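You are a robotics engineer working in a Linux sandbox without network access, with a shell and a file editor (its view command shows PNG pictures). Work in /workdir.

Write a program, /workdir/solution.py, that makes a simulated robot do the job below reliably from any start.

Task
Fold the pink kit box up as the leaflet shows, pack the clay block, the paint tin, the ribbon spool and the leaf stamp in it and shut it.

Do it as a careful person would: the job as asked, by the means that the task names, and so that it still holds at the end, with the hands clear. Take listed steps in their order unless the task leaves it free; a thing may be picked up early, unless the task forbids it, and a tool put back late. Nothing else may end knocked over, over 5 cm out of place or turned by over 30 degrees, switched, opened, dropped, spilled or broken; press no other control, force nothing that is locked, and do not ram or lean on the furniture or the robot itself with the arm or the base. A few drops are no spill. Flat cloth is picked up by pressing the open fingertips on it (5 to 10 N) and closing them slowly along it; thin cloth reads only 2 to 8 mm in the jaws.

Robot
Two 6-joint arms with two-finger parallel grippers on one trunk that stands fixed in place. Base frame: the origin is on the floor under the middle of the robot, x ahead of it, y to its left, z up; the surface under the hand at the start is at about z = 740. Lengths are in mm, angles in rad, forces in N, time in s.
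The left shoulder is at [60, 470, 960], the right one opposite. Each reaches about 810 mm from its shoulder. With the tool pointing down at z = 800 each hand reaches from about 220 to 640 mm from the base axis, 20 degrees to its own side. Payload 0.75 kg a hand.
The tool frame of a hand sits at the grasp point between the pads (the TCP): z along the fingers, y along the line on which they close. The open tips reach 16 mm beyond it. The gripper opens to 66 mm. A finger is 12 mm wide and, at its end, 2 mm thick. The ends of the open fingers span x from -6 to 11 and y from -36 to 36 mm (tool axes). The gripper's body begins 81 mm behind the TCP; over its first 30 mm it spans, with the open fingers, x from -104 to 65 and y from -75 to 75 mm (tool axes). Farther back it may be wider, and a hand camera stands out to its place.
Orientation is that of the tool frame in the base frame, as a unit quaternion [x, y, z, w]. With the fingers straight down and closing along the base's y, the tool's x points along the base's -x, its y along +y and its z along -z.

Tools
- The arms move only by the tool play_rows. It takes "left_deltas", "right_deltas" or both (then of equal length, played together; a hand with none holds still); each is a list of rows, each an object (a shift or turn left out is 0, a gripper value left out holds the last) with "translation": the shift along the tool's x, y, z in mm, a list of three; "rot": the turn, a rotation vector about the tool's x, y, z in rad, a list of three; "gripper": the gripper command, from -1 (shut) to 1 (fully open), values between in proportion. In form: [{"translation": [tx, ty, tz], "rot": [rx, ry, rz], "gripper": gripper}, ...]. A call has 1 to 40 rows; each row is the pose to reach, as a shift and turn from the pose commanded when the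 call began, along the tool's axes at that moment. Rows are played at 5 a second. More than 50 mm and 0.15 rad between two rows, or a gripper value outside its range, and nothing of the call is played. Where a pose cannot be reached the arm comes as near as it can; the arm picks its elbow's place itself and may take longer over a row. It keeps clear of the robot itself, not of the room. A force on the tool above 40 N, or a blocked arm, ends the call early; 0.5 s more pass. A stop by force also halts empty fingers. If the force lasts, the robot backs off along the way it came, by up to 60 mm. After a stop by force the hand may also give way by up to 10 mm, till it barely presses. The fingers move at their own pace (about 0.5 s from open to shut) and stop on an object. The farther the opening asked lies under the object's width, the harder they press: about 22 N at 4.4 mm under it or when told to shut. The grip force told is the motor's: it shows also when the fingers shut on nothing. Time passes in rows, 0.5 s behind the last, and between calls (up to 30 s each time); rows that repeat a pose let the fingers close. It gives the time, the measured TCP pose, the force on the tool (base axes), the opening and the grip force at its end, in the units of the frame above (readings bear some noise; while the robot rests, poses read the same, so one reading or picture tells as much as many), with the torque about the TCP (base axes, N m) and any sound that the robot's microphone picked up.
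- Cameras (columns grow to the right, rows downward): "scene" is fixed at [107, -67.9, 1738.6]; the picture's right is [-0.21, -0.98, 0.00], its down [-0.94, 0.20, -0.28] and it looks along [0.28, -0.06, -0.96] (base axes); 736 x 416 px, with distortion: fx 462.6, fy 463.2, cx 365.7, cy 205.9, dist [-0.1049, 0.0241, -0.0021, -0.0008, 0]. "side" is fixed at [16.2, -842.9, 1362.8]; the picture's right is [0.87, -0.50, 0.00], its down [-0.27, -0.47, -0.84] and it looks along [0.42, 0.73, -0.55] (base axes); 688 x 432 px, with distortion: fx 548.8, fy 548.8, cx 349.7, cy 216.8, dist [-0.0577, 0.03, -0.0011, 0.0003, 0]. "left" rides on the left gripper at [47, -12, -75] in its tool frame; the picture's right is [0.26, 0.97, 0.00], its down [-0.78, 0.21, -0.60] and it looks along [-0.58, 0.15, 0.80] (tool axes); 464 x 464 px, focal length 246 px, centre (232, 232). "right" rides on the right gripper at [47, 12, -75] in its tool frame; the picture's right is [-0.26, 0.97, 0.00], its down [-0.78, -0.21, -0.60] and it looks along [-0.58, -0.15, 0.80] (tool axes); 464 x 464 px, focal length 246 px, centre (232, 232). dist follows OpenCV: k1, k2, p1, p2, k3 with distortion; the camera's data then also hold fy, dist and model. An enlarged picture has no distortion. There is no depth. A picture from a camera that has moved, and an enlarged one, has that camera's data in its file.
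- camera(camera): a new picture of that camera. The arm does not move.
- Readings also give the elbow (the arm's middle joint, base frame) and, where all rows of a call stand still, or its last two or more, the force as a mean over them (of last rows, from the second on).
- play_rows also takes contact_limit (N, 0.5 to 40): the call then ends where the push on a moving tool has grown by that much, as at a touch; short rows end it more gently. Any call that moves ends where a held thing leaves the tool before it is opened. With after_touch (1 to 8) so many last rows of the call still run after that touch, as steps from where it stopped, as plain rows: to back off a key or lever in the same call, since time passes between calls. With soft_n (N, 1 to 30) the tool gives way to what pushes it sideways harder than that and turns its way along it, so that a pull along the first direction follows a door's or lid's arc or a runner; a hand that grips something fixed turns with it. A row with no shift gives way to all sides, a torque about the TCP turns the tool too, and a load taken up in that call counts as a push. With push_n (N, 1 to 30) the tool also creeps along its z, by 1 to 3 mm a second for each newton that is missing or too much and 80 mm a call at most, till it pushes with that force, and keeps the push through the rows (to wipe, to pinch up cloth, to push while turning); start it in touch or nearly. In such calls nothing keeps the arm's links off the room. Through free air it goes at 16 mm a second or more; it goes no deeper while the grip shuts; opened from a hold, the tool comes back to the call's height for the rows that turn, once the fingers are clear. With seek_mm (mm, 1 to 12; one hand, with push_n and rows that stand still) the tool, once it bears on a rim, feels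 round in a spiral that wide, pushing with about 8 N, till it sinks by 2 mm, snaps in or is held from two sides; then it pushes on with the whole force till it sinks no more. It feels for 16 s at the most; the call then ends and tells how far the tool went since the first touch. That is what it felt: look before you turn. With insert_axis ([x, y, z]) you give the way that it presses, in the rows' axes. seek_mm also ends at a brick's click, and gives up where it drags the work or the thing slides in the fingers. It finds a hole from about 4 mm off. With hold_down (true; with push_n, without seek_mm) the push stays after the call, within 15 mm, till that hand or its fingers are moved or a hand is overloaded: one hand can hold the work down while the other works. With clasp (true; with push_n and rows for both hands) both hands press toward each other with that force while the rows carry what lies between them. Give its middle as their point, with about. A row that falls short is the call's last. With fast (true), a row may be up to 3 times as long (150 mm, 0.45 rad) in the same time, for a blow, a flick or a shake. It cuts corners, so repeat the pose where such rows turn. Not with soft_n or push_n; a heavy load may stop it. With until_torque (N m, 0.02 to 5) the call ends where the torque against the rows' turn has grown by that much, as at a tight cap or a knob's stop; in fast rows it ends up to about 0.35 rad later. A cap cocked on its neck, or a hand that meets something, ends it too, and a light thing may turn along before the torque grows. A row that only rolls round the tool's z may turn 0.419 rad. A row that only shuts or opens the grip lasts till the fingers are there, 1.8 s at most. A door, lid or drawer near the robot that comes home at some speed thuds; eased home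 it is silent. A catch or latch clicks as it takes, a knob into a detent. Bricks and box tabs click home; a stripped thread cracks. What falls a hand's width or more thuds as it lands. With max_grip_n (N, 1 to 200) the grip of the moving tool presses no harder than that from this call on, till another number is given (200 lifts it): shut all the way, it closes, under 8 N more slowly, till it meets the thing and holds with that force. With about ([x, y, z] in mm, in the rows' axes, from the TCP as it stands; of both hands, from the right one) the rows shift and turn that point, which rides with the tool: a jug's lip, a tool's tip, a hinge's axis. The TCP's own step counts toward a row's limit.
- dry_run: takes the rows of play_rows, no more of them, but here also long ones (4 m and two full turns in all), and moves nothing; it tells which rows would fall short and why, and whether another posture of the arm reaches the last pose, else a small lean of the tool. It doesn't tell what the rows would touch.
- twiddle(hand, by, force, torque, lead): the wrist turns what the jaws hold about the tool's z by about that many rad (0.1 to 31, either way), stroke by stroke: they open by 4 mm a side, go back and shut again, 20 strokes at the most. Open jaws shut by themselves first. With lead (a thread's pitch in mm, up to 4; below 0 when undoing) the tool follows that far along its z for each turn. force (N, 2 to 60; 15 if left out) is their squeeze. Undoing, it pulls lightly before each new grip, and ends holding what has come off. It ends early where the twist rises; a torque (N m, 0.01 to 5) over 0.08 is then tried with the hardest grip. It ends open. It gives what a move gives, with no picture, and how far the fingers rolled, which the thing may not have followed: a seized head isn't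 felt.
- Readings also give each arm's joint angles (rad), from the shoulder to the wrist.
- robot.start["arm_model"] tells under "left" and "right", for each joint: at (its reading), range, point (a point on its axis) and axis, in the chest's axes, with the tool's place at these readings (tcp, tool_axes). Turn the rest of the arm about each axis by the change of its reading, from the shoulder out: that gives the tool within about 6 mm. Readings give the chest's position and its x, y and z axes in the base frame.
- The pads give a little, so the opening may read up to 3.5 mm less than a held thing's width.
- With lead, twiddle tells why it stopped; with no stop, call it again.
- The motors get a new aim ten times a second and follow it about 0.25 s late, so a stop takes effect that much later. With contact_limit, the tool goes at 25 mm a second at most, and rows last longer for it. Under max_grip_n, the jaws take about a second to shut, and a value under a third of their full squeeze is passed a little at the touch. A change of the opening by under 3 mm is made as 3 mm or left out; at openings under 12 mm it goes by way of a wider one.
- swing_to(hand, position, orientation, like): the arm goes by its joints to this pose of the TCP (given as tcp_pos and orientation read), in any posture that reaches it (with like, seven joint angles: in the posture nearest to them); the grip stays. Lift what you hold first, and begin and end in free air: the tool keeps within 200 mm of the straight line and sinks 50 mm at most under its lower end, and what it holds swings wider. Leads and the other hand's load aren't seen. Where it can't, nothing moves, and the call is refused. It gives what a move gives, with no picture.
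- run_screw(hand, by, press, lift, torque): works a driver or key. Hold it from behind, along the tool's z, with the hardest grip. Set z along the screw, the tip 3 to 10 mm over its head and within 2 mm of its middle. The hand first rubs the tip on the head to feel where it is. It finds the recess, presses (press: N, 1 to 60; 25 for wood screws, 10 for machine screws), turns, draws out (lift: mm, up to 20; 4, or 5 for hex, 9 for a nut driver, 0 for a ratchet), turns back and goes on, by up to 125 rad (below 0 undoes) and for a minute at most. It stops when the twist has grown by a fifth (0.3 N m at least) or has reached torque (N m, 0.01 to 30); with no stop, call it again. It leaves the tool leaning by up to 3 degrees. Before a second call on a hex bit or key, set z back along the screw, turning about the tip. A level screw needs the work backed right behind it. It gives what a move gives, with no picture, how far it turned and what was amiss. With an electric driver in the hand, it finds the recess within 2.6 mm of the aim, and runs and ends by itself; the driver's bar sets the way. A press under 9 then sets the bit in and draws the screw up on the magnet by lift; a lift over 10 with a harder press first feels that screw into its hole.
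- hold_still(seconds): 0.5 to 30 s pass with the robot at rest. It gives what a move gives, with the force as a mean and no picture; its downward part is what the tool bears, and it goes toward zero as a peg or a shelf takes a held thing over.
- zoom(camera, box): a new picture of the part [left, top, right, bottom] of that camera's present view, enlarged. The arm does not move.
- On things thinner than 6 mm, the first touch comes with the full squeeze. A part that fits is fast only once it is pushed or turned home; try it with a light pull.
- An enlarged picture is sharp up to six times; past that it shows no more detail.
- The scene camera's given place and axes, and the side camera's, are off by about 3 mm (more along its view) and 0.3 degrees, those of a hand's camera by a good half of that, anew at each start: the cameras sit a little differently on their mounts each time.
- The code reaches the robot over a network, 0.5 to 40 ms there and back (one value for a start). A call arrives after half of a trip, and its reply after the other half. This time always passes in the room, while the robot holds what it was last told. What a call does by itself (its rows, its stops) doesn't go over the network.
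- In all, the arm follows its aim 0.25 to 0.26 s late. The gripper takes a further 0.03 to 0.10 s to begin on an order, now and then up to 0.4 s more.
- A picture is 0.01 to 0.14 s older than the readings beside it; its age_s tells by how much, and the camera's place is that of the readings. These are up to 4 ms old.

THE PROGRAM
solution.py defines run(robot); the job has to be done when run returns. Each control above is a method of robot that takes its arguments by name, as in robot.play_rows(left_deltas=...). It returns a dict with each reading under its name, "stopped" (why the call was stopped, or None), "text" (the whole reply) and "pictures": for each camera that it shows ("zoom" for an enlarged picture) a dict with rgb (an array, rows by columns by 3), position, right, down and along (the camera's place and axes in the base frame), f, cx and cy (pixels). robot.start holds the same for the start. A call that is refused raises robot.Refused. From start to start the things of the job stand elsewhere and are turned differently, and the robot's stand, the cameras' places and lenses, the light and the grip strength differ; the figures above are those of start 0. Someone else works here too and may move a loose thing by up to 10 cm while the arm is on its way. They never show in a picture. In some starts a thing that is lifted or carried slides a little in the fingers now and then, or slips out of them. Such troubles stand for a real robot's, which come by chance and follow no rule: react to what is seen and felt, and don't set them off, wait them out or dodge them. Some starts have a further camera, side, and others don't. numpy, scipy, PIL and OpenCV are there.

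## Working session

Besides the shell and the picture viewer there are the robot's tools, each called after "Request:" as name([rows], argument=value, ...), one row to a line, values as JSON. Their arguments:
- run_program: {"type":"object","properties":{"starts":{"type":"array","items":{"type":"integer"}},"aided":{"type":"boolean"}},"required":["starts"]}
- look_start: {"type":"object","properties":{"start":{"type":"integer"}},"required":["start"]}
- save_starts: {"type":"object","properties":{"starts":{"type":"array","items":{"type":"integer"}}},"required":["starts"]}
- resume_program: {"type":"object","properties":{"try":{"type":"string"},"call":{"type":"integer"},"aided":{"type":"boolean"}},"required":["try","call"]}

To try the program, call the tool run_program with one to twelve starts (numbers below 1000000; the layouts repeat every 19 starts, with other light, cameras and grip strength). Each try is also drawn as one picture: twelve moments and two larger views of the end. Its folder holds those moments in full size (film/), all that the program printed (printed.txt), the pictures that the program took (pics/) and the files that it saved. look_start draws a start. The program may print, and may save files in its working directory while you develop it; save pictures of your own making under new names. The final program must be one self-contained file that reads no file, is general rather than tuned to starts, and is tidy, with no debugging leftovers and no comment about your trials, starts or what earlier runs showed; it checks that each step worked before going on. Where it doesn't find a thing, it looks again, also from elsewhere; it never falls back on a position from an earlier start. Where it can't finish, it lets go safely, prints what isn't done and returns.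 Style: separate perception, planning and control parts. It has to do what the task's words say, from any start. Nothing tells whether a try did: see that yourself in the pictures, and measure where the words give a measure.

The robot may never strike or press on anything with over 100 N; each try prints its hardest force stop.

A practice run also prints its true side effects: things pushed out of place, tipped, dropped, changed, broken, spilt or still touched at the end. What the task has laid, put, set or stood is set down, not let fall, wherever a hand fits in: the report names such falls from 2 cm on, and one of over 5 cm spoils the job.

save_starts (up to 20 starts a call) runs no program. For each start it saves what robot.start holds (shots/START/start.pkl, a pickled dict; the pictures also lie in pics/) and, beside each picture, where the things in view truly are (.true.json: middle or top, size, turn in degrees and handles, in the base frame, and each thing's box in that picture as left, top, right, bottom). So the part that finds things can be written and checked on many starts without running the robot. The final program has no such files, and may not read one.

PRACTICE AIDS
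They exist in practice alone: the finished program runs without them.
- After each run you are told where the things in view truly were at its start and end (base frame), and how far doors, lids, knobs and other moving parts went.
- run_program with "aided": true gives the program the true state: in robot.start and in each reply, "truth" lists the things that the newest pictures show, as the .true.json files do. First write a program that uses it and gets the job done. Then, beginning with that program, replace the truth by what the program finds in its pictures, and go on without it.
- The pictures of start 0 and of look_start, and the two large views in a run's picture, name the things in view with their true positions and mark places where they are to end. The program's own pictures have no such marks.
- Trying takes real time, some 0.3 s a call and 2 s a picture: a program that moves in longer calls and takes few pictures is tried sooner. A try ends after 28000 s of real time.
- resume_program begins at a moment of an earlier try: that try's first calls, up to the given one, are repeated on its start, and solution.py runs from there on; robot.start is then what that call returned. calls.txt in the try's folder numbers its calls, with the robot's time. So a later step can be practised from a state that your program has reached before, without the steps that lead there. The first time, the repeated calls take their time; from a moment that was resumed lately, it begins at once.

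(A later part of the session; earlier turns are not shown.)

```bash
cd /workdir && cat src/3_belief.py src/4_control.py
```

```text
def table_grid(middle, reach, spacing, z):
    """A square of points at the level z; rows run along x and columns along y."""
    offsets = np.arange(-round(reach / spacing), round(reach / spacing) + 1) * spacing
    return np.stack(np.meshgrid(middle[0] + offsets, middle[1] + offsets, [z], indexing="ij"), -1)[:, :, 0]


TABLE_MIDDLE = on_table(250, 380)


def find_box(view, box):
    """Search the whole table for a box that is folded like this one."""
    spacing, half = 4.0, 95
    grid = table_grid(TABLE_MIDDLE, 620, spacing, TABLE_Z)
    evidence = view.sample(view.pink.astype(np.float32) - view.green, grid)
    best = (-np.inf, box)
    for yaw in range(0, 360, 4):
        shape = np.zeros((2 * half + 1,) * 2, np.float32)
        for outline in box.moved(box.x, box.y, yaw).outlines().values():
            shadow = view.origin + (outline - view.origin) * (TABLE_Z - view.origin[2]) / (outline - view.origin)[:, 2:]
            cv2.fillPoly(shape, [np.round((shadow - box.origin)[:, 1::-1] / spacing + half).astype(np.int32)], 1.0)
        _, score, _, (column, row) = cv2.minMaxLoc(cv2.matchTemplate(evidence, shape, cv2.TM_CCORR))
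        if score > best[0]:
            best = (score, box.moved(*grid[row + half, column + half, :2], yaw))
    return best[1]


# ---- the things and the leaflet in a picture

PINK = (2.37, 1.52, 1.9)


def balanced(view):
    """The picture's colours as multiples of the table's, with the pink card made to look like table."""
    if view.green.sum() + view.pink.sum() < 2000:
        raise Trouble("a picture shows neither the table nor the box")
    colours = view.smooth / np.median(np.vstack([view.smooth[view.green], view.smooth[view.pink] / PINK]), 0)
    colours[view.pink] = 1.0
    colours[colours.max(2) < 0.8] = 0.8
    return colours.astype(np.float32)


def drawing(kind, yaw, spacing):
    """A thing's top, with a strip of table around it."""
    local = table_grid((0, 0), np.hypot(*kind.size[:2]) / 2 + 4 - 3 * kind.round, spacing, 0.0) @ turn(UP, yaw)
    picture = np.ones(local.shape, np.float32)
    for shape, length, width, offset, colour in kind.patches:
        x, y = np.abs(local[..., 0]), np.abs(local[..., 1] - offset)
        outside = (np.maximum(x - length / 2, y - width / 2) if shape == "box"
                   else (np.hypot(x / length, y / width) - 0.5) * width)
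        cover = np.clip(0.5 - outside / max(spacing, 2), 0, 1)[..., None]
        picture += cover * (colour - picture)
    return picture


def find_thing(view, name, middle, reach, floor):
    """The best likeness of a thing within reach of a point, and how like it is, up to 1."""
    kind, colours = KINDS[name], balanced(view)
    yaws = np.arange(0, 360, 12)
    for spacing in (3.0, 1.0):
        grid = table_grid(middle, reach + max(kind.size), spacing, floor + kind.size[2])
        top_view, found = view.sample(colours, grid, outside=1.0), []
        for yaw in [0] if kind.round else yaws:
            pattern = drawing(kind, yaw, spacing)
            scores = cv2.matchTemplate(top_view, pattern, cv2.TM_CCOEFF_NORMED)
            gain = cv2.matchTemplate(top_view, pattern, cv2.TM_CCOEFF) / (pattern.var((0, 1)).sum() * len(pattern) ** 2)
            _, score, _, (column, row) = cv2.minMaxLoc(scores * np.clip(gain / 0.45, 0, 1))
            found.append((score, yaw, *grid[row + len(pattern) // 2, column + len(pattern) // 2, :2]))
        score, yaw, *middle = max(found)
        reach, yaws = 0, yaw + np.arange(-10, 11, 2)
    return Thing(name, np.array([*middle, floor]), yaw), score


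def find_leaflet(view):
    """Points on the leaflet, which leans back from its foot line; none where it is not seen."""
    grid = table_grid(TABLE_MIDDLE, 520, 4.0, TABLE_Z)
    colours = view.sample(balanced(view), grid)
    paper = (colours.min(2) > 1.35) & (grid @ ALONG < WALL - 40) & (grid @ ACROSS > TABLE_EDGE + 200)
    labels, count = ndimage.label(ndimage.binary_opening(ndimage.binary_fill_holes(paper), iterations=2))
    sizes = np.bincount(labels.ravel(), minlength=2)
    if count == 0 or sizes[1:].max() < 1000:
        return np.zeros((0, 3))
    shadow = grid[labels == 1 + sizes[1:].argmax()]
    backs = [turn(UP, angle) @ ACROSS for angle in np.arange(-30, 30.5, 0.5)]
    back = max(backs, key=lambda way: np.sum(shadow @ way < np.min(shadow @ way) + 16))
    foot = shadow[shadow @ back < np.min(shadow @ back) + 16]
    side = np.cross(UP, back)
    corner = TABLE_Z * UP + np.min(foot @ back) * back + np.max(foot @ side) * side
    rise = np.cos(LEAFLET_LEAN) * UP + np.sin(LEAFLET_LEAN) * back
    return np.array([corner - a * side + b * rise for a in range(-6, 430, 12) for b in range(0, 301, 12)])


# ---- what all pictures so far have shown

def hand_error(hand, q, faults):
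    """How a hand truly stands against its reading: a shift, and a turn about the TCP.

    The faults are the joints' zero offsets, the sag of shoulder and elbow, and a fixed shift and turn.
    """
    read = forward(hand, q)
    sag = -faults[6:8] * read.jacobian[2, 1:3] / 500
    true = forward(hand, q + faults[:6] + np.r_[0, sag, 0, 0, 0])
    return np.r_[true.tcp - read.tcp, rotvec(true.R @ read.R.T)] + faults[8:]


class Belief:
    """One Gaussian over the arms' faults, the cameras' mounts, and the box's place and folds."""

    ARM = np.r_[np.radians([1.3, 0.6, 0.6, 4, 1.5, 4, 0.4, 0.4]), 3, 3, 3, np.radians([0.4] * 3)]
    HAND_MOUNT = np.r_[1.8, 1.8, 1.8, np.radians([0.2] * 3)]
    SCENE_MOUNT = np.r_[3, 3, 6, np.radians([0.3] * 3)]
    NOISE = {"scene": np.r_[0.5, 0.5, 0.5, np.radians([0.02] * 3)],
             **dict.fromkeys(HANDS, np.r_[0.8, 0.8, 0.8, np.radians([0.15] * 3)])}

    def __init__(self):
        spreads = {"left": self.ARM, "right": self.ARM, "left camera": self.HAND_MOUNT,
                   "right camera": self.HAND_MOUNT, "scene camera": self.SCENE_MOUNT,
                   "box": np.ones(3), **{name: [0.2] for name in PANELS}}
        ends = np.cumsum([len(spread) for spread in spreads.values()])
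        self.index = {key: np.arange(end - len(spread), end) for (key, spread), end in zip(spreads.items(), ends)}
        self.mean = np.zeros(ends[-1])
        self.cov = np.diag(np.concatenate(list(spreads.values())) ** 2)

    def reset(self, key, value, spread):
        index = self.index[key]
        self.mean[index] = value
        self.cov[index], self.cov[:, index] = 0.0, 0.0
        self.cov[index, index] = np.square(spread)

    def loosen(self, key, spread):
        self.cov[self.index[key], self.index[key]] += np.square(spread)

    def spread(self, key):
        return np.sqrt(self.cov[self.index[key], self.index[key]])

    @property
    def box(self):
        return Box(*self.mean[self.index["box"]], {name: self.mean[self.index[name][0]] for name in PANELS})

    def hand_error(self, hand, q):
        return hand_error(hand, q, self.mean[self.index[hand]])

    def camera_error(self, camera, q, state):
        mount = state[self.index[camera + " camera"]]
        if camera not in HANDS:
            return mount
        return hand_error(camera, q, state[self.index[camera]]) + (mount.reshape(2, 3) @ forward(camera, q).R.T).ravel()

    def corrected(self, shot):
        return shot.view.shifted(shot.pivot, self.camera_error(shot.camera, shot.q, self.mean))

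    def observe(self, shot):
        """Learn from the box's outline in a picture, if that fits. Gives the fit."""
        loose = [name for name in PANELS if self.spread(name)[0] > 0.5]
        index = np.concatenate([self.index[key] for key in ["box"] + loose])

        def unknowns(state):
            return np.r_[self.camera_error(shot.camera, shot.q, state), state[index]]

        expected, angles = unknowns(self.mean), self.box.angles
        H = np.column_stack([(unknowns(self.mean + step) - expected) / 1e-4 for step in np.eye(len(self.mean)) * 1e-4])
        prior = H @ self.cov @ H.T + np.diag(np.r_[self.NOISE[shot.camera], [0.01] * 3, [0.7] * len(loose)] ** 2)

        def place(values):
            values = expected + values
            return Box(*values[6:9], angles | dict(zip(loose, values[9:]))), shot.view.shifted(shot.pivot, values[:6])

        fit = fit_outline(shot.view, place, prior)
        if fit.good:
            gain = self.cov @ H.T @ np.linalg.inv(prior)
            self.mean += gain @ fit.values
            self.cov -= gain @ (prior - np.linalg.inv(np.linalg.inv(prior) + fit.information)) @ gain.T
        return fit


Shot = namedtuple("Shot", "camera view q pivot")  # a view, with the joints and TCP as read if it is a hand's

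# ========================================================================= control

STIFFNESS = np.array([190, 350, 280, 65, 120, 50.0])  # of the joints, N m / rad
BRACING = 0.5                                        # the share of a push that the other hand takes
ROW_SHIFT, ROW_TURN = 42.0, 0.13                     # the most that one row moves

# A place for the fingertips, with the force that they are to exert there, the row length on the
# way to it, and the directions in which they must truly get there; a Row is the same in joint angles.
Way = namedtuple("Way", "tip R gap push step firm", defaults=(NO_FORCE, ROW_SHIFT, ()))
Row = namedtuple("Row", "q gap push planted", defaults=(False,))


def friction_band(q):
    """How far each joint's command must lead it, when moving back and when moving forth."""
    reach = UPPER_ARM[0] * np.cos(q[1]) + UPPER_ARM[2] * np.sin(q[1]) + FOREARM * np.sin(q[1] + q[2])
    return (np.array([-4, -9 - 0.077 * reach, -16, -5, -6.5, -6]) / 1000,
            np.array([3, -4, 3.5, 5, 6.5, 6]) / 1000)


class Arm:
    """One arm: its readings, their errors, and the commands that make up for soft joints."""

    def __init__(self, hand, belief, reply):
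        self.hand, self.belief = hand, belief
        self.read(reply)
        self.aim = Row(self.q, OPEN, NO_FORCE)
        self.lose_track()

    def read(self, reply):
        self.q = np.delete(reply[self.hand + "_joint angles"], 2)
        self.tcp = np.array(reply[self.hand + "_tcp_pos"])
        self.R = Rotation.from_quat(reply[self.hand + "_orientation"]).as_matrix()
        self.gap = reply[self.hand + "_finger_gap"]

    def lose_track(self):
        """The command is no longer known; take it that the arm rests where it reads."""
        self.loaded, self.lead = self.q, sum(friction_band(self.q)) / 2
        self.aim = Row(self.q, self.aim.gap, NO_FORCE)
        self.tracked = False

    def corrected(self, q, tcp, R):
        error = self.belief.hand_error(self.hand, q)
        R = spin(error[3:]) @ R
        return tcp + error[:3] + R @ TIP, R

    @property
    def tip(self):
        """Where the fingertips truly are."""
        return self.corrected(self.q, self.tcp, self.R)[0]

    @property
    def goal(self):
        """Where the fingertips were last sent."""
        return Way(*self.corrected(self.aim.q, *forward(self.hand, self.aim.q)[:2]), self.aim.gap, self.aim.push)

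    def joints(self, tip, R):
        """The joint readings at which the hand truly has this pose."""
        q = inverse(self.hand, tip - R @ TIP, R)
        for _ in range(2):
            if q is not None:
                error = self.belief.hand_error(self.hand, q)
                q = inverse(self.hand, tip - R @ TIP - error[:3], spin(-error[3:]) @ R)
        if q is None:
            raise Trouble(f"the {self.hand} hand cannot reach {np.round(tip)}")
        return q

    def spheres(self, rows):
        """Centres and radii of the spheres that hold the hand and forearm, for each row."""
        faults = self.belief.mean[self.belief.index[self.hand]]
        centres, radii = zip(*(balls(self.hand, row.q + faults[:6], row.gap) for row in rows))
        return np.array(centres) + faults[8:11], np.array(radii)

    def line(self, ways, start=None):
        """Rows that lead the fingertips along straight lines through the ways."""
        rows, last = [], start or self.goal
        for way in ways:
            twist = rotvec(last.R.T @ way.R)
            count = int(max(1, np.ceil(np.linalg.norm(way.tip - last.tip) / way.step),
                            np.ceil(np.linalg.norm(twist) / ROW_TURN), np.ceil(abs(way.gap - last.gap) / 22),
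                            np.ceil(np.linalg.norm(way.push - last.push) / 5)))
            for part in np.arange(1, count + 1) / count:
                q = self.joints(last.tip + part * (way.tip - last.tip), last.R @ spin(part * twist))
                rows.append(Row(q, last.gap + part * (way.gap - last.gap), last.push + part * (way.push - last.push)))
            last = way
        return rows

    def sweep(self, start, end, gap):
        """Rows that turn all joints evenly from one posture to another."""
        poses = [forward(self.hand, q) for q in np.linspace(start, end, 9)]
        pace = max(max(np.linalg.norm(b.tcp - a.tcp) / ROW_SHIFT, np.linalg.norm(rotvec(a.R.T @ b.R)) / ROW_TURN)
                   for a, b in zip(poses, poses[1:]))
        return [Row(q, gap, NO_FORCE) for q in np.linspace(start, end, int(8 * pace) + 2)[1:]]

    def commands(self, rows):
        """Joint commands, with the gap as a seventh value, led by what friction and the push will cost."""
        commands = [np.r_[self.loaded + self.lead, self.aim.gap]]
        for row in rows:
            posture = forward(self.hand, row.q)
            wrench = np.r_[row.push, np.cross(posture.R @ TIP, row.push)]
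            loaded = row.q + posture.jacobian.T @ wrench / 1000 / STIFFNESS
            low, high = friction_band(row.q)
            moving = np.clip((loaded - self.loaded) / 0.002, -1, 1) * (not row.planted)
            self.lead = np.clip(self.lead + np.abs(moving) * (np.where(moving > 0, high, low) - self.lead), low, high)
            self.aim, self.loaded = row, loaded
            commands.append(np.r_[loaded + self.lead, row.gap])
        return np.array(commands)

    def strides(self, commands):
        """The step between each two commands, as a share of the longest row allowed."""
        poses = [forward(self.hand, command) for command in commands]
        return [max(np.linalg.norm(b.tcp - a.tcp) / 48, np.linalg.norm(rotvec(a.R.T @ b.R)) / 0.144)
                for a, b in zip(poses, poses[1:])]

    def deltas(self, commands):
        """All commands after the first, as rows for play_rows."""
        origin, *poses = (forward(self.hand, command) for command in commands)
        return [{"translation": (origin.R.T @ (pose.tcp - origin.tcp)).tolist(),
                 "rot": rotvec(origin.R.T @ pose.R).tolist(),
                 "gripper": float(np.clip(2 * command[6] / OPEN - 1, -1, 1))}
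                for pose, command in zip(poses, commands[1:])]


class Rig:
    """Both arms and the cameras."""

    def __init__(self, robot, belief):
        self.robot = robot
        self.arms = {hand: Arm(hand, belief, robot.start) for hand in HANDS}

    def take(self, reply):
        for arm in self.arms.values():
            arm.read(reply)
        return reply

    def play(self, paths, **options):
        """Play rows for one hand or both."""
        count = max(map(len, paths.values()))
        commands = {hand: self.arms[hand].commands(rows + rows[-1:] * (count - len(rows)))
                    for hand, rows in paths.items()}
        splits = np.ceil(np.max([self.arms[hand].strides(commands[hand]) for hand in paths], 0) + 1e-6)
        moments = np.concatenate([[0]] + [steps(i, i + 1, 1 / split + 1e-9) for i, split in enumerate(splits)])
        for first in range(0, len(moments) - 1, 40):
            deltas = {hand + "_deltas": self.arms[hand].deltas(np.column_stack(
                [np.interp(moments[first:first + 41], range(count + 1), column) for column in commands[hand].T]))
                for hand in paths}
            try:
                reply = self.take(self.robot.play_rows(**deltas, **options))
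                fault = reply["stopped"] or ("out of reach" in reply["text"] and "a pose was out of reach")
            except self.robot.Refused as refusal:
                fault = str(refusal)
            if fault:
                for hand in paths:
                    self.arms[hand].lose_track()
                raise Trouble(f"a move ended early: {fault}")

    def move(self, ways, **options):
        """Lead the fingertips of one hand or both along straight lines."""
        self.play({hand: self.arms[hand].line(path) for hand, path in ways.items()}, **options)

    def press_home(self, ways, send, give=lambda: 0.0):
        """Push harder, by send(ways), till the fingertips have got to their ways in the firm directions.

        give() tells how far the work has given way meanwhile.
        """
        for _ in range(3):
            misses = {hand: sum(direction * ((way.tip + give() - self.arms[hand].tip) @ direction) for direction in way.firm)
                      for hand, way in ways.items()}
            if max(map(np.linalg.norm, misses.values())) < 2.5:
                return
            ways = {hand: way._replace(push=way.push + 0.6 * np.clip(misses[hand], -7, 7)) for hand, way in ways.items()}
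            send({hand: [way, way] for hand, way in ways.items()})

    def stroke(self, hand, ways, holder):
        """One hand makes a stroke while the other, which holds the work down, braces against it."""
        arm, bracing = self.arms[hand], self.arms[holder]
        hold, held_at = bracing.aim._replace(planted=True), bracing.tip

        def send(paths):
            rows = arm.line(paths[hand])
            self.play({hand: rows, holder: [hold._replace(push=hold.push - BRACING * row.push * [1, 1, 0]) for row in rows]})

        ends = [i + 1 for i, way in enumerate(ways) if way.firm]
        for first, last in zip([0] + ends, ends + [len(ways)]):
            if first < last:
                send({hand: ways[first:last]})
                self.press_home({hand: ways[last - 1]}, send, lambda: (bracing.tip - held_at) * [1, 1, 0])

    def regain_track(self, hand):
        """Give the arm an absolute command, from which later rows can be reckoned. Needs free air."""
        arm = self.arms[hand]
        low, high = friction_band(arm.q)
        q = arm.q + (low + high) / 2
        pose = forward(hand, q)
        self.take(self.robot.swing_to(hand=hand, position=pose.tcp.tolist(),
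                                      orientation=Rotation.from_matrix(pose.R).as_quat().tolist(),
                                      like=np.insert(q, 2, 0.0).tolist()))
        arm.lead = np.clip(q - arm.q, low, high)
        arm.loaded = q - arm.lead
        arm.aim, arm.tracked = Row(arm.loaded, arm.aim.gap, NO_FORCE), True

    def shoot(self, camera):
        view = View(self.robot.camera(camera=camera)["pictures"][camera])
        if camera in HANDS:
            return Shot(camera, view, self.arms[camera].q, self.arms[camera].tcp)
        return Shot(camera, view, None, view.origin)
```

```bash
cd /workdir && cat src/5_planning.py
```

```text
# ======================================================================== planning

HOME = {"left": Way(np.array([330.0, 290.0, 910.0]), tool_axes(heading(90)), OPEN),
        "right": Way(np.array([260.0, -380.0, 980.0]), tool_axes(heading(90)), OPEN)}
FINGERS = 2 * len(FINGER_BALLS)
NOTHING = np.zeros((0, 3))
BEST_SCORE = 24

# One way of doing a step: ways(subject) gives the hand's path for the box or thing as last seen.
Stroke = namedtuple("Stroke", "hand ways cost")
Plan = namedtuple("Plan", "score stroke spheres")


class Room:
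    """What a hand must keep clear of. Its fingers may come up to what is touchable."""

    def __init__(self, solid, touchable=NOTHING):
        far = [[0.0, 0.0, 0.0]]
        self.for_fingers = cKDTree(np.vstack([solid, far]))
        self.for_body = cKDTree(np.vstack([solid, touchable, far]))

    def headroom(self, tips):
        """How far a thing that is held at these points stays above what lies below it."""
        points = self.for_body.data
        below = np.where(cdist(tips[:, :2], points[:, :2]) < 42, points[:, 2], TABLE_Z)
        return np.min(tips[:, 2] - below.max(1)) - 14

    def clearance(self, centres, radii):
        """How far the spheres of some postures stay outside the margins, at the least."""
        fingers, body = centres[:, :FINGERS], centres[:, FINGERS:]
        chest = np.maximum(centres[..., 0] - CHEST, centres[..., 2] - 860)
        return min(np.min(np.minimum(chest - 15, WALL - 8 - centres @ ALONG) - radii),
                   np.min(self.for_fingers.query(fingers)[0] - radii[:, :FINGERS]),
                   np.min(np.minimum(self.for_body.query(body)[0], body[..., 2] - TABLE_Z) - radii[:, FINGERS:]) - 6)


def standing(cloud):
    return cloud[cloud[:, 2] > TABLE_Z + 7]


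def apart(one, other):
    """How far two arms' spheres stay outside their margin."""
    (a, a_radii), (b, b_radii) = one, other
    return np.min(cdist(a.reshape(-1, 3), b.reshape(-1, 3)) - a_radii.reshape(-1, 1) - b_radii.ravel()) - 15


def feasible(arms, strokes, subject, room):
    """The strokes that can be reached and keep clear, best first."""
    plans = []
    for stroke in strokes:
        ways = stroke.ways(subject)
        ways = ways[:-1:1 + len(ways) // 9] + ways[-1:]
        if not all(comfortable(inverse(stroke.hand, way.tip - way.R @ TIP, way.R)) for way in ways):
            continue
        try:
            rows = [Row(arms[stroke.hand].joints(way.tip, way.R), way.gap, NO_FORCE) for way in ways]
        except Trouble:
            continue
        q = np.array([row.q for row in rows])
        slack = min(np.min(q - JOINT_LOW), np.min(JOINT_HIGH - q))
        spheres = arms[stroke.hand].spheres(rows)
        clearance = room.clearance(*spheres)
        if slack > 0 and clearance > 0:
            plans.append(Plan(min(clearance, 12) + 40 * min(slack, 0.3) - stroke.cost, stroke, spheres))
    return sorted(plans, key=lambda plan: -plan.score)


def best_pair(firsts, seconds):
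    """The best two plans, for different hands, that keep clear of each other."""
    best, best_score = None, -np.inf
    for first, second in itertools.product(firsts[:30], seconds[:150]):
        if first.stroke.hand != second.stroke.hand and first.score + second.score + 15 > best_score:
            gap = apart(first.spheres, second.spheres)
            score = first.score + second.score + min(gap, 30) / 2
            if gap > 0 and score > best_score:
                best, best_score = (first.stroke, second.stroke), score
    if best is None:
        raise Trouble("the two hands find no room for this step")
    return best


def route(arm, goal, room, other, laden=False):
    """Rows that take a hand to a goal through free air, or None."""
    start, others = arm.goal._replace(push=NO_FORCE), other.spheres([other.aim])

    def least(rows):
        spheres = arm.spheres(rows)
        lowest = np.min(spheres[0][..., 2] - spheres[1]) - TABLE_Z
        tips = spheres[0][:, [0, FINGERS // 2]].mean(1)
        return min(room.clearance(*spheres), apart(spheres, others), room.headroom(tips) if laden else lowest - 10)

    last = Row(arm.joints(goal.tip, goal.R), goal.gap, NO_FORCE)
    needed = min(5, least([arm.aim]) - 1, least([last]) - 1)
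    home = arm.joints(HOME[arm.hand].tip, HOME[arm.hand].R)
    for stops, rise in itertools.product(([], [home]), (0, 15, 30, 50, 80, 120)):
        top = max(min(start.tip[2], goal.tip[2]) + rise, 0)
        try:
            up, down = (way._replace(tip=way.tip + max(top - way.tip[2], 0) * UP) for way in (start, goal))
            rows, descent = arm.line([up]), arm.line([goal], down)
            for q in stops + [arm.joints(down.tip, down.R)]:
                rows += arm.sweep(rows[-1].q, q, goal.gap)
        except Trouble:
            continue
        if least(rows + descent) >= needed:
            return rows + descent
    return None


# ---- strokes on the box. A crease that was bent by some angle springs back about half way.

CREASE_STIFFNESS = 340 * np.pi / 180 / 177  # N mm for each degree and each mm of its length
HOLD_FORCE, EDGE_FORCE = 15.0, 10.0
LEANS = (0, 10, -10, 20, -20, 30, -30)


def spring_back(bent):
    return 0.53 * max(bent - 7, 0)


def crease_moment(length, bent):
    return CREASE_STIFFNESS * length * (bent - spring_back(bent))


def swing(out, inward, degrees):
    return np.cos(np.radians(degrees)) * out + np.sin(np.radians(degrees)) * inward


def by_pad(pad, closing, R, gap, push=NO_FORCE, step=ROW_SHIFT):
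    """The way that brings the tip of the finger behind `closing` to a point."""
    jaw = R[:, 1] * np.sign(R[:, 1] @ closing)
    return Way(pad + jaw * gap / 2, R, gap, push, step)


def press_ways(box, spot, closing, pitch, lean, flip):
    """Shut fingers come down on a spot of the flat card and press."""
    R = tool_axes(box.R @ heading(closing), pitch, lean, flip)
    tip = box.at(*spot, CARD + 6 * abs(R[2, 0]))
    return [Way(tip + 62 * UP, R, 0), Way(tip + 8 * UP, R, 0, step=20), Way(tip, R, 0, -HOLD_FORCE * UP, 5)]


def presses(hands, spots):
    tilts = ((0, 0), (15, 0), (30, 0), (0, 20), (0, -20), (25, 20), (25, -20), (40, 0))
    return [Stroke(hand, partial(press_ways, spot=spot, closing=closing, pitch=pitch, lean=lean, flip=flip),
                   pitch / 10 + abs(lean) / 6)
            for hand, spot, closing, (pitch, lean), flip
            in itertools.product(hands, spots, range(0, 360, 45), tilts, (1, -1))]


def raise_ways(box, name, size, last, along, lean, flip, edge_force=EDGE_FORCE):
    """One finger lifts a flat panel by its edge and bends it over to the angle `last`.

    size is the panel's width out of the hinge, the hinge's length, and the finger's lever.
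    """
    (hinge, out, up), (width, length, lever) = box.crease(name), size
    hinge, angle = hinge + along * np.cross(up, out), box.angles[name]
    corner = 6 * abs(np.sin(np.radians(lean))) - CARD / 2

    def way(radial, height, pitch, push=NO_FORCE, step=6):
        return by_pad(hinge + radial * out + (height + corner) * up, -out, tool_axes(-out, pitch, lean, flip),
                      OPEN, push, step)

    def lift(first, top, pitch):
        ways = [way(width + 6, first + 8, pitch, step=20), way(width + 5, first, pitch, -3 * up * (first == 0)),
                way(width, first, pitch, -edge_force * out - 2 * up * (first == 0), 3)]
        for height in steps(first, top, 2.5):
            moment = crease_moment(length, np.degrees(np.arcsin(height / width)))
            ways.append(way(np.sqrt(width ** 2 - height ** 2), height, pitch, -edge_force * out + moment / width * up / 2))
        return ways

    ways = [way(width + 6, 66, 4)]
    if angle < 45:
        ways += lift(0, 0.42 * width, 4) + [way(width + 6, 0.3 * width, 10, step=20)] + lift(0, 15, 18)
    else:
        ways.append(way(width + 6, 20, 18, step=20))
    first = np.degrees(np.arcsin(22 / lever))
    for bent in np.r_[first, steps(first, last, 8)]:
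        point = swing(out, up, bent) * lever + swing(out, up, bent - 90) * CARD / 2
        push = swing(out, up, bent + 90) * crease_moment(length, bent) / lever
        ways.append(way(point @ out, point @ up + CARD / 2, np.interp(bent, (first, 90), (18, 10)), push))
    ways[-1] = ways[-1]._replace(firm=(unit(push),))
    for bent in steps(last, min(spring_back(last) - 15, 50), 22):
        point = swing(out, up, bent) * lever
        ways.append(way(point @ out + 2, point @ up + 3, 10, step=20))
    clear = max(width * np.cos(np.radians(spring_back(last))) + 10, point @ out + 2)
    return ways + [way(clear, 30, 4, step=20), way(clear, width + 18, 4, step=25)]


def ear_ways(box, name, along, lean, flip):
    """One finger swings an ear in, then both pinch it against its side wall."""
    hinge, out, inward = box.crease(name)
    rise = np.cross(out, inward) * np.sign(np.cross(out, inward) @ UP)
    closing, pitch = unit(inward * [1, 1, 0]), 90 - box.angles[PANELS[name].parent]
    R, lever = tool_axes(closing, pitch, lean, flip), 33
    hinge = hinge + along * rise

    def way(bent, gap, lift=0.0, push=NO_FORCE, step=7):
        pad = hinge + lever * swing(out, inward, bent) + lift * rise
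        return by_pad(pad, -inward, R, gap, push, step)

    ways = [way(-35, 46, 62), way(-35, 46, step=20)]
    for bent in steps(-35, 165, 12):
        across = lever * np.sin(np.radians(bent))
        push = swing(out, inward, bent + 90) * crease_moment(43, bent) / lever * (0 < bent < 110)
        ways.append(way(bent, 46 if bent < 70 else across + np.interp(bent, (70, 110), (12, 2)), push=push))
    pinch = hinge - lever * out + CARD / 2 * inward
    ways += [Way(pinch, R, 5.0)] * 2 + [Way(pinch + 14 * inward, R, 50, step=10), Way(pinch + 14 * inward + 50 * rise, R, 50, step=20)]
    return ways


def roll_ways(box, along, lean, flip):
    """The inner finger rolls the front wall's top over the ears, the outer one backs the wall, and both squeeze."""
    pivot, lever, wall = np.array([87.0, 50.0]), 35, 91.5 + CARD / 2

    def way(u, z, pitch, gap, push=(0, 0), step=6):
        R = tool_axes(-box.u, pitch, lean, flip)
        return by_pad(box.at(u, along, z), box.u, R, gap, push[0] * box.u + push[1] * UP, step)

    edge = box.local(box.outlines()["inner"]).mean(0) * 2 - box.local(box.outlines()["top"]).mean(0)
    start = max(edge[0] + 16, 110)
    ways = [way(start, edge[2] + 20, 20, 30), way(start, min(edge[2] - 18, 78), 20, 30, step=20),
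            way(100, 82, 20, 30, (-3, 0), 8)]
    for rolled in steps(0, 165, 8):
        sin, cos = np.sin(np.radians(rolled)), np.cos(np.radians(rolled))
        u, z = pivot + lever * np.array([-sin, cos]) + 3.5 * np.array([cos, sin])
        pitch = np.interp(rolled, (110, 165), (22, 4))
        gap = (wall + np.interp(rolled, (55, 85), (14, 0)) - u) / np.cos(np.radians(pitch))
        force = crease_moment(170, rolled / 2) / lever
        backed = np.interp(rolled, (80, 100), (0, 1))
        push = (-max(force * cos * (1 - backed), 3), -force * sin * np.interp(rolled, (120, 165), (1, 0)))
        ways.append(way(u, z, pitch, max(gap, 30) if rolled < 55 else gap, push))
    R, middle = tool_axes(-box.u, 0, lean, flip), box.at(88, along, 16)
    return ways + [Way(middle, R, 8, step=4), Way(middle, R, 0), Way(middle, R, 0), Way(middle, R, 40),
                   Way(middle + 55 * UP, R, 40, step=20)]


def variants(ways, alongs, leans=LEANS, hands=HANDS, **fixed):
    """All the ways of making a stroke, the later places along the hinge costing more."""
    return [Stroke(hand, partial(ways, along=along, lean=lean, flip=flip, **fixed), abs(lean) / 4 + rank)
            for hand, (rank, along), lean, flip in itertools.product(hands, enumerate(alongs), leans, (1, -1))]


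# ---- strokes on the things

HOVER, TAKING_SLACK, LEAVING_SLACK, SWEEP_MARGIN = 72.0, 22.0, 9.0, 16.0
Grip = namedtuple("Grip", "closing pitch lean flip")  # closing counts from the thing's length


def grip_width(thing, grip):
    return thing.kind.size[0 if grip.closing % 180 == 0 else 1]


def grip_ways(thing, grip, slack, rise):
    """Down around a thing, with the fingers `slack` wider than it."""
    R = tool_axes(heading(thing.yaw + grip.closing), *grip[1:])
    gap = min(OPEN, grip_width(thing, grip) + slack)
    tip = thing.foot + (4 + 6 * abs(R[2, 0]) + gap / 2 * abs(R[2, 1])) * UP
    return [Way(tip + rise * UP, R, gap), Way(tip + 24 * UP, R, gap, step=20), Way(tip, R, gap, step=8)]


def grips(thing):
    closings = range(0, 360, 30) if thing.kind.round else (90, 270) if thing.kind.size[0] > 56 else range(0, 360, 90)
    pitches = (0,) if thing.kind.round else (0, 8, -8)
    return [Grip(closing, pitch, lean, 1)
            for closing, pitch, lean in itertools.product(closings, pitches, LEANS + (38, -38))]


def grip_cost(thing, grip):
    return abs(grip.lean) / 4 + abs(grip.pitch) + (grip_width(thing, grip) > min(thing.kind.size[:2])) * 3


def best_transfer(arms, thing, targets, room):
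    """A stroke that takes the thing, its grip, and the target where the same grip sets it down.

    targets are pairs of the thing as it is to lie and the cost of that.
    """
    def stroke(hand, grip, slack, cost):
        return Stroke(hand, partial(grip_ways, grip=grip, slack=slack, rise=HOVER), cost)

    takes = feasible(arms, [stroke(hand, grip, TAKING_SLACK, grip_cost(thing, grip))
                            for hand in HANDS for grip in grips(thing)], thing, room)
    best, best_score = None, -np.inf
    for take in takes[:12]:
        grip = take.stroke.ways.keywords["grip"]
        for target, cost in sorted(targets, key=lambda pair: pair[1]):
            cost += abs((target.yaw - thing.yaw + 180) % 360 - 180) / 60
            if take.score + BEST_SCORE - cost > best_score + 1:
                for put in feasible(arms, [stroke(take.stroke.hand, grip, LEAVING_SLACK, cost)], target, room):
                    if take.score + put.score > best_score:
                        best, best_score = (take.stroke, grip, target), take.score + put.score
    if best is None:
        raise Trouble(f"no hand can take the {thing.name} to its place")
    return best


def parking_spots(thing, swept, others):
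    """Places on the table that are clear of the points that the box will sweep, and of other things."""
    radius = np.hypot(*thing.kind.size[:2]) / 2 if not thing.kind.round else thing.kind.size[0] / 2
    swept, others = cKDTree(swept[:, :2]), cKDTree(np.vstack([others, [[0, 0, 0]]])[:, :2])
    spots = []
    for along, across in itertools.product(np.arange(100, WALL - 60, 15), np.arange(TABLE_EDGE + 45, 640, 20)):
        foot = on_table(along, across)
        room = min(swept.query(foot[:2])[0] - SWEEP_MARGIN - 8, others.query(foot[:2])[0] - 22) - radius
        if room > 0:
            spots += [(thing._replace(foot=foot, yaw=thing.yaw + twist), np.linalg.norm(foot - thing.foot) / 25 - min(room, 15) / 5)
                      for twist in range(-90, 91, 30)]
    return spots
```

```bash
cd /workdir && cat src/6_job.py dev.py solution.py tmp/dry.py
```

```text
# ========================================================================= the job

def box_on_table(along, across, folds=None):
    return Box(*on_table(along, across)[:2], 45.0, folds)


def between(box, goal, part):
    twist = (goal.yaw - box.yaw + 180) % 360 - 180
    return box.moved(*(box.origin + part * (goal.origin - box.origin))[:2], box.yaw + part * twist)


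GAP_SLACK = 6
FRONT_PLACE, BACK_PLACE = (210, 315), (390, 315)
TRAY = {"side+": 88, "side-": 88, "front ear+": 90, "front ear-": 90, "front": 90, "top": 90, "inner": 90}


class Job:
    def __init__(self, robot):
        self.belief = Belief()
        self.rig = Rig(robot, self.belief)
        self.arms = self.rig.arms
        self.things, self.leaflet = {}, NOTHING
        self.belief.reset("box", [*TABLE_MIDDLE[:2], 0], 100)
        self.box_known = False

    @property
    def box(self):
        return self.belief.box

    # ---- looking

    def look(self, camera):
        """Take a picture and learn from the box in it. Gives the view as corrected, and whether the box fitted."""
        shot = self.rig.shoot(camera)
        fit = self.belief.observe(shot) if self.box_known else None
        if camera == "scene" and not (fit and fit.good):
            found = find_box(self.belief.corrected(shot), self.box)
            self.belief.reset("box", [found.x, found.y, found.yaw], [8, 8, 3])
            fit = self.belief.observe(shot)
            self.box_known = fit.good
        return self.belief.corrected(shot), bool(fit and fit.good)

    def note_things(self, view, names):
        """Find these things on the table, the clearest first."""
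        found = sorted((find_thing(view, name, TABLE_MIDDLE, 400, TABLE_Z) for name in names), key=lambda f: -f[1])
        for name in names:
            self.things.pop(name, None)
        for thing, likeness in found:
            if likeness > 0.75 and all(np.linalg.norm(thing.foot - other.foot) > 30 for other in self.things.values()):
                self.things[thing.name] = thing

    def obstacles(self, without=None):
        return np.vstack([self.leaflet] + [thing.cloud() for name, thing in self.things.items() if name != without])

    def room(self, without=None):
        return Room(np.vstack([self.obstacles(without), standing(self.box.cloud())]))

    # ---- moving

    def travel(self, hand, goal, load=None):
        arm, other, room = self.arms[hand], self.arms[OTHER[hand]], self.room(without=load)
        target = arm.spheres([Row(arm.joints(goal.tip, goal.R), goal.gap, NO_FORCE)])
        rows = apart(target, other.spheres([other.aim])) > 0 and route(arm, goal, room, other, bool(load))
        if not rows and goal is not HOME[hand]:
            self.go_home(other.hand)
            rows = route(arm, goal, room, other, bool(load))
        if not rows:
            raise Trouble(f"the {hand} hand finds no free way")
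        self.rig.play({hand: rows})

    def go_home(self, *hands):
        for hand in hands:
            if np.linalg.norm(self.arms[hand].goal.tip - HOME[hand].tip) > 25:
                self.travel(hand, HOME[hand])

    def approach(self, *strokes):
        """Bring each hand to the start of its stroke."""
        goals = {stroke.hand: stroke.ways(self.box)[0] for stroke in strokes}
        for _ in range(2):
            for hand, goal in goals.items():
                if np.linalg.norm(self.arms[hand].goal.tip - goal.tip) > 1 or np.abs(self.arms[hand].goal.R - goal.R).max() > 0.02:
                    self.travel(hand, goal)

    # ---- the steps

    def survey(self):
        for hand in HANDS:
            self.rig.regain_track(hand)
        self.go_home(*HANDS)
        view, _ = self.look("scene")
        if not self.box_known:
            raise Trouble("the box is not to be seen")
        self.leaflet = find_leaflet(view)
        self.note_things(view, KINDS)

    def calibrate(self):
        """Each hand looks at the blank from several sides, which shows the faults of its readings."""
        for hand in HANDS:
            box = self.box
            for facing in (-100, -35, 35, 100):
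                strokes = []
                for spot, closing, pitch, lean in itertools.product(((130, 0), (60, 60), (60, -60), (0, -90)),
                                                                    (-15, 0, 15), (0, 20, -20), (0, 20, -20)):
                    R = tool_axes(heading(90 + facing + closing), pitch, lean)
                    way = Way(box.at(*spot, 120) + 45 * unit(R[:, 0] * [1, 1, 0]), R, OPEN)
                    strokes.append(Stroke(hand, lambda _, way=way: [way], (abs(pitch) + abs(lean - 10) + abs(closing)) / 8))
                for plan in feasible(self.arms, strokes, box, self.room())[:1]:
                    self.approach(plan.stroke)
                    self.look(hand)
            self.go_home(hand)

    def clear_the_way(self):
        """Set aside the things that lie where the box is going to be folded."""
        start, front = self.box, box_on_table(*FRONT_PLACE)
        tray = box_on_table(*BACK_PLACE, TRAY)
        clouds = [tray.cloud(), tray.moved(front.x, front.y, front.yaw).cloud(), front.cloud() + 12 * ALONG]
        clouds += [between(start, front, part).cloud() for part in np.linspace(0, 1, 6)]
        swept = np.vstack(clouds)
        for _ in range(8):
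            gaps = {name: cdist(thing.cloud()[:, :2], swept[:, :2]).min() for name, thing in self.things.items()}
            in_the_way = [name for name, gap in gaps.items() if gap < SWEEP_MARGIN]
            if not in_the_way:
                return
            name = min(in_the_way, key=lambda name: self.things[name].foot @ ACROSS)
            self.transfer(name, lambda thing: parking_spots(thing, swept, self.obstacles(without=name)))
            self.go_home(*HANDS)
            self.note_things(self.look("scene")[0], KINDS)
        raise Trouble("the things would not be got out of the way")

    def transfer(self, name, targets):
        """Take a thing and set it down on one of targets(thing). Says whether the hand got it there."""
        thing = self.things[name]
        take, grip, target = best_transfer(self.arms, thing, targets(thing), self.room(without=name))
        hand, arm = take.hand, self.arms[take.hand]
        self.travel(hand, take.ways(thing)[0])
        seen, likeness = find_thing(self.look(hand)[0], name, thing.foot, 25, thing.foot[2])
        twist = 0 if thing.kind.round else (seen.yaw - thing.yaw + 90) % 180 - 90
        if likeness < 0.6 or abs(twist) > 12 or np.linalg.norm(seen.foot - thing.foot) > 18:
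            return False
        self.things[name] = thing = seen._replace(yaw=thing.yaw + twist)
        ways = take.ways(thing)
        self.rig.move({hand: ways})
        self.rig.play({hand: [arm.aim._replace(gap=0)] * 4}, max_grip_n=thing.kind.grip)
        if abs(arm.gap - grip_width(thing, grip)) > GAP_SLACK:
            self.rig.move({hand: [ways[-1], ways[0]]})
            return False
        rise = 48 if target.foot[2] == TABLE_Z else HOVER
        down = grip_ways(target, grip, LEAVING_SLACK, rise)
        self.rig.move({hand: [ways[-1]._replace(tip=ways[-1].tip + 48 * UP, gap=0, step=15)]})
        self.travel(hand, down[0]._replace(gap=0), load=name)
        self.rig.move({hand: [way._replace(gap=0) for way in down[1:]] + [down[-1]._replace(gap=0, push=-2 * UP)]})
        self.rig.play({hand: [arm.aim._replace(gap=down[-1].gap)] * 3})
        self.things[name] = target
        self.rig.move({hand: [down[1]._replace(step=10), grip_ways(target, grip, LEAVING_SLACK, HOVER)[0]]}, max_grip_n=200)
        return True

    def slide_blank(self):
        """Both hands press on the flat blank and slide it to where its front half is in reach."""
        for _ in range(4):
            box, goal = self.box, box_on_table(*FRONT_PLACE)
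            twist = (goal.yaw - box.yaw + 180) % 360 - 180
            if np.linalg.norm(goal.origin - box.origin) < 8 and abs(twist) < 4:
                return

            def sliding(stroke):
                def ways(box):
                    ways = stroke.ways(box)
                    for part in np.linspace(0, 1, 3)[1:]:
                        ways.append(stroke.ways(between(box, goal, part))[-1])
                    return ways
                return stroke._replace(ways=ways)

            room = self.room()
            left, right = best_pair(*(feasible(self.arms, map(sliding, presses([hand], spots)), box, room) for hand, spots in
                                      (("left", [(120, 60), (70, 70)]), ("right", [(-30, -100), (30, -100)]))))
            self.approach(left, right)
            self.look("left")
            paths = {stroke.hand: stroke.ways(self.box) for stroke in (left, right)}
            self.rig.move({hand: ways[:3] for hand, ways in paths.items()})
            count = max(np.linalg.norm(ways[-1].tip - ways[2].tip) for ways in paths.values()) // 12 + 2
            for hand, ways in paths.items():
                shift = ways[-1].tip - ways[2].tip
                drag = 0.4 * HOLD_FORCE * shift / max(np.linalg.norm(shift), 5)
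                paths[hand] = [way._replace(push=way.push + drag, step=np.linalg.norm(shift) / count + 0.01,
                                            firm=(ALONG, ACROSS)) for way in ways[2:]]
            self.rig.move(paths)
            self.rig.press_home({hand: ways[-1] for hand, ways in paths.items()}, self.rig.move)
            self.expect(goal, 25)
            self.lift_off(*HANDS)
            self.go_home(*HANDS)
            self.look("scene")
        raise Trouble("the blank would not slide into place")

    def expect(self, box, spread):
        self.belief.reset("box", [box.x, box.y, box.yaw], [spread, spread, spread / 3])

    def lift_off(self, *hands):
        paths = {}
        for hand in hands:
            arm = self.arms[hand]
            there = arm.goal._replace(tip=arm.tip, push=NO_FORCE)
            paths[hand] = [there, there._replace(tip=there.tip + 62 * UP, step=20)]
        self.rig.move(paths)

    def held_stroke(self, strokes, spots, folds):
        """One hand holds the card down while the other makes a stroke; folds is what should come of it."""
        before, after = self.box.cloud(), self.box.bent(folds).cloud()
        still = before[np.linalg.norm(after - before, axis=1) < 15]
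        workers = feasible(self.arms, strokes, self.box, Room(self.obstacles(), still))
        hands = {OTHER[plan.stroke.hand] for plan in workers[:30]}
        holding_room = Room(np.vstack([self.obstacles(), standing(before), standing(after)]))
        worker, holder = best_pair(workers, feasible(self.arms, presses(hands, spots), self.box, holding_room))
        self.approach(holder, worker)
        self.look(worker.hand)
        self.rig.move({holder.hand: holder.ways(self.box)})
        self.rig.stroke(worker.hand, worker.ways(self.box), holder.hand)
        self.lift_off(holder.hand)
        self.belief.loosen("box", [4, 4, 2])
        for name, angle in folds.items():
            self.belief.reset(name, angle, 15)
        self.look(worker.hand)
        self.look("scene")

    def raise_sides(self):
        for mark, sign in (("-", -1), ("+", 1)):
            name = "side" + mark
            alongs = (-40 * sign,) if sign > 0 else (0,)
            strokes = variants(raise_ways, alongs, LEANS[:5], name=name, size=(48, 177, 38), last=130)
            self.held_stroke(strokes, [(-alongs[0] * sign, -sign * v) for v in (45, 65)], {name: spring_back(130)})

    def fold_front_ears(self):
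        for mark, sign in (("-", -1), ("+", 1)):
            name = "front ear" + mark
            strokes = variants(ear_ways, (-6,), LEANS[:5], name=name)
            self.held_stroke(strokes, [(u, -sign * v) for u in (40, 0) for v in (30, 55)],
                             {name: 85, "side" + mark: self.box.angles["side" + mark]})

    def raise_front(self):
        strokes = variants(raise_ways, (0,), name="front", size=(101.5, 173, 38), last=92, edge_force=6)
        self.held_stroke(strokes, [(u, 0) for u in (-60, -30, 0)], {"front": 44, "top": 5, "inner": 5})

    def roll_front(self):
        self.held_stroke(variants(roll_ways, (0,)), [(u, 0) for u in (-60, -30)],
                         TRAY)
"""development harness: runs stages of the job from src/, with checkpoints and comparisons with the truth"""
import glob,pickle,copy,os,sys,time,traceback,types
M=types.ModuleType('job'); sys.modules['job']=M
exec(compile(''.join(open(f).read() for f in sorted(glob.glob('/workdir/src/[1-9]*.py'))),'ALL','exec'),M.__dict__)
globals().update({k:v for k,v in M.__dict__.items() if not k.startswith('__')})
np.set_printoptions(precision=1,suppress=True,linewidth=220)
TN={'side-':'left side','side+':'right side','front ear-':'left front ear','front ear+':'right front ear','back ear-':'left back ear','back ear+':'right back ear','front':'front wall','top':'wall top','inner':'inner wall','back':'back wall','lid':'lid','wing-':'left lid wing','wing+':'right lid wing','flap':'lid flap'}
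class Proxy:
    def __init__(s,r,n=0): s.r=r; s.n=n; s.start=r.start; s.Refused=r.Refused; s.truth={}; s.time=0; s.note(r.start); s.log=open('log.txt','a')
    def note(s,rep):
        for t in rep.get('truth') or []: s.truth[t['name']]=t
        s.time=rep.get('time',s.time); s.last=rep
    def __getattr__(s,k):
        def f(*a,**kw):
            s.n+=1; rep=getattr(s.r,k)(*a,**kw); s.note(rep)
            for l in rep.get('text','').split('\n'):
                if 'sound' in l.lower() or 'click' in l.lower(): print('   [%d] %s'%(s.n,l[:110]))
            return rep
        return f
def L(*a): print(*a,file=open('log.txt','a'))
def st(p): return np.array([p@ALONG,p@ACROSS])
def tr(r,k): return r.truth.get('pink kit box '+TN.get(k,'-'),{}).get('now',np.nan)
def state(job,tag=''):
    r=job.rig.robot; b=job.box; t=r.truth.get('pink kit box'); e=''
    if t: e='err %s'%np.r_[b.origin[:2]-t['centre'][:2],(b.yaw+90-t['yaw']+180)%360-180]
    print(tag,'#%d t=%.0f'%(r.n,r.time),'box',st(b.origin),'%.1f'%b.yaw,e,' '.join('%s=%.0f/%.0f'%(k.replace(' ear','E'),a,tr(r,k)) for k,a in b.angles.items() if abs(a)>1 or abs(tr(r,k))>2))
def save(job,name):
    r=job.rig.robot; job.rig.robot=None; pickle.dump((job,r.n),open(f'ck_{name}.pkl','wb')); job.rig.robot=r
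def load(robot,path):
    job,n=pickle.load(open(path,'rb')); job.rig.robot=Proxy(robot,n); return job
def hook():
    obs=M.Belief.observe
    def observe(s,shot):
        f=obs(s,shot); L('look',shot.camera,f.matched,round(f.share,2),f.values[:3],np.degrees(f.values[3:6]),f.values[6:]); 
        if not f.good: print('  poor fit',shot.camera,f.matched,round(f.share,2))
        return f
    M.Belief.observe=observe
    play=M.Rig.play
    def p(s,paths,**k):
        try: play(s,paths,**k)
        finally: L('#%d'%s.robot.n,*['%s n=%d tip %s z%.1f miss %s gap %.1f'%(h,len(r),st(s.arms[h].tip),s.arms[h].tip[2]-740,s.arms[h].tip-s.arms[h].goal.tip,s.arms[h].gap) for h,r in paths.items()],' '.join('%s=%.0f'%(k.replace(' ear','E'),tr(s.robot,k)) for k in TN if abs(tr(s.robot,k))>2))
    M.Rig.play=p
    bp=M.best_pair
    def b(f,s):
        L('plans',len(f),len(s)); r=bp(f,s); L('pair',*[(x.hand,getattr(x.ways,'keywords',None)) for x in r]); return r
    M.best_pair=b
    bt=M.best_transfer
    def t(arms,thing,targets,room):
        r=bt(arms,thing,targets,room); print('  transfer',thing.name,st(thing.foot),'->',st(r[2].foot),r[0].hand,tuple(r[1]),'%.0f'%(r[2].yaw-thing.yaw)); return r
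    M.best_transfer=t
    ft=M.find_thing
    def f(v,name,*a):
        r=ft(v,name,*a); L('thing',name,st(r[0].foot),r[0].yaw,'%.2f'%r[1]); return r
    M.find_thing=f
hook()
def stages(robot,names,ck=None):
    job=load(robot,ck) if ck else M.Job(Proxy(robot))
    try:
        for n in names:
            t0=time.process_time(); (getattr(job,n) if isinstance(n,str) else lambda:n(job))(); n=n if isinstance(n,str) else n.__name__
            state(job,n+' cpu%.0f'%(time.process_time()-t0)); save(job,n)
    except Exception: print(traceback.format_exc()[-700:]); state(job,'FAILED')
    return job
def why(job,strokes,subject,room):
    for s in strokes:
        ways=s.ways(subject); k=getattr(s.ways,'keywords',{})
        try: rows=[Row(job.arms[s.hand].joints(w.tip,w.R),w.gap,NO_FORCE) for w in ways]
        except Trouble: continue
        q=np.array([r.q for r in rows]); sl=np.minimum(q-JOINT_LOW,JOINT_HIGH-q); i,j=np.unravel_index(sl.argmin(),sl.shape)
        c,r=job.arms[s.hand].spheres(rows); f=FINGERS
        parts=dict(chest=np.maximum(c[...,0]-CHEST,c[...,2]-880)-15-r,wall=WALL-8-c@ALONG-r,fing=room.for_fingers.query(c[:,:f])[0]-r[:,:f],body=room.for_body.query(c[:,f:])[0]-r[:,f:]-6,table=c[:,f:,2]-740-r[:,f:]-6)
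        print(s.hand,{a:b for a,b in k.items() if a not in('size','name','last')},'slack %.2f way%d q%d'%(sl.min(),i,j+1),' '.join('%s %.0f@%d,%d'%(n,p.min(),*np.unravel_index(p.argmin(),p.shape)) for n,p in parts.items() if p.min()<20))
exec(open('/workdir/dev.py').read())
def catch(job):
    r=job.rig.robot
    for mark,sign,along in (('-',-1,0),('+',1,-40)):
        name='side'+mark; job.look('scene')
        strokes=variants(raise_ways,(along,),LEANS[:3],name=name,size=(48,177,38),last=130)
        w,h=best_pair(feasible(job.arms,strokes,job.box,Room(job.obstacles())),feasible(job.arms,presses(HANDS,[(-along*sign,-sign*v) for v in(45,65)]),job.box,job.room()))
        k=w.ways.keywords; print(w.hand,k['lean'],k['flip'],h.ways.keywords)
        job.approach(h,w); job.look(w.hand); job.look('scene'); A=job.arms[w.hand]; H=job.arms[h.hand]
        for down,pre,brace,pitch in ((2,10,0,4),(6,10,0,4),(6,10,.5,4),(6,6,.5,4),(6,14,.5,4),(6,10,.5,12),(6,10,.5,25),(6,10,.5,-4),(10,10,.5,4),(6,4,.5,4)):
            M.BRACING=brace; box=job.box; hinge,out,up=box.crease(name); hinge=hinge+along*np.cross(up,out); c0=np.array(r.truth['pink kit box']['centre'])
            R=tool_axes(-out,pitch,k['lean'],k['flip']); corner=6*abs(np.sin(np.radians(k['lean'])))-1.4
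            way=lambda rad,z,push=NO_FORCE,step=6: by_pad(hinge+rad*out+(z+corner)*up,-out,R,OPEN,push,step)
            job.rig.move({h.hand:h.ways(box)}); h0=H.tip; s='d%d p%d b%.1f t%d:'%(down,pre,brace,pitch)
            for ways in ([way(54,8,step=20),way(53,0,-down*up)],[way(48,0,-pre*out-down*up,3)],[way(48,0,-pre*out-down*up/2),way(48,0,-pre*out),way(48,2.5,-pre*out),way(47.7,5,-pre*out)]):
                job.rig.stroke(w.hand,ways,h.hand); d=A.tip-way(48,0).tip
                s+=' [%.1f %.1f a%.1f]'%(d@out,d[2],tr(r,name))
            print(s,'H %.1f %.1f'%((H.tip-h0)@out,(H.tip-h0)[2]),'box %.0f'%((r.truth['pink kit box']['centre']-c0)@out))
            job.rig.stroke(w.hand,[way(56,4),way(54,66,step=25)],h.hand); job.lift_off(h.hand); job.belief.loosen('box',[4,4,2]); job.look(w.hand)
def run(robot):
    stages(robot,[catch],'/workdir/runs/022_start5/ck_slide_blank.pkl')
"""plan all stages offline: the fake robot plays the rows, and looks change nothing"""
import sys,os; sys.path.insert(0,'/workdir/tmp'); os.chdir('/tmp')
from fake import Fake
exec(open('/workdir/dev.py').read())
f=Fake(int(sys.argv[1])); open('log.txt','w')
T={t['name']:t for t in f.start['truth']}
def look(s,cam): s.box_known=True; return None,True
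def note(s,v,names): pass
M.GAP_SLACK=99; M.Job.look=look; M.Job.note_things=note; M.find_leaflet=lambda v:M.NOTHING
def put(job):
    J.append(job)
    t=T['pink kit box']; job.expect(Box(*t['centre'][:2],t['yaw']-90),1)
    if len(sys.argv)>3:
      for n in KINDS:
        if n in T: job.things[n]=Thing(n,np.array([*T[n]['centre'][:2],740.]),T[n]['yaw'])
M.find_thing=lambda v,n,*a:(J[0].things[n],1); J=[]
stages(f,[put]+sys.argv[2].split(','))
```

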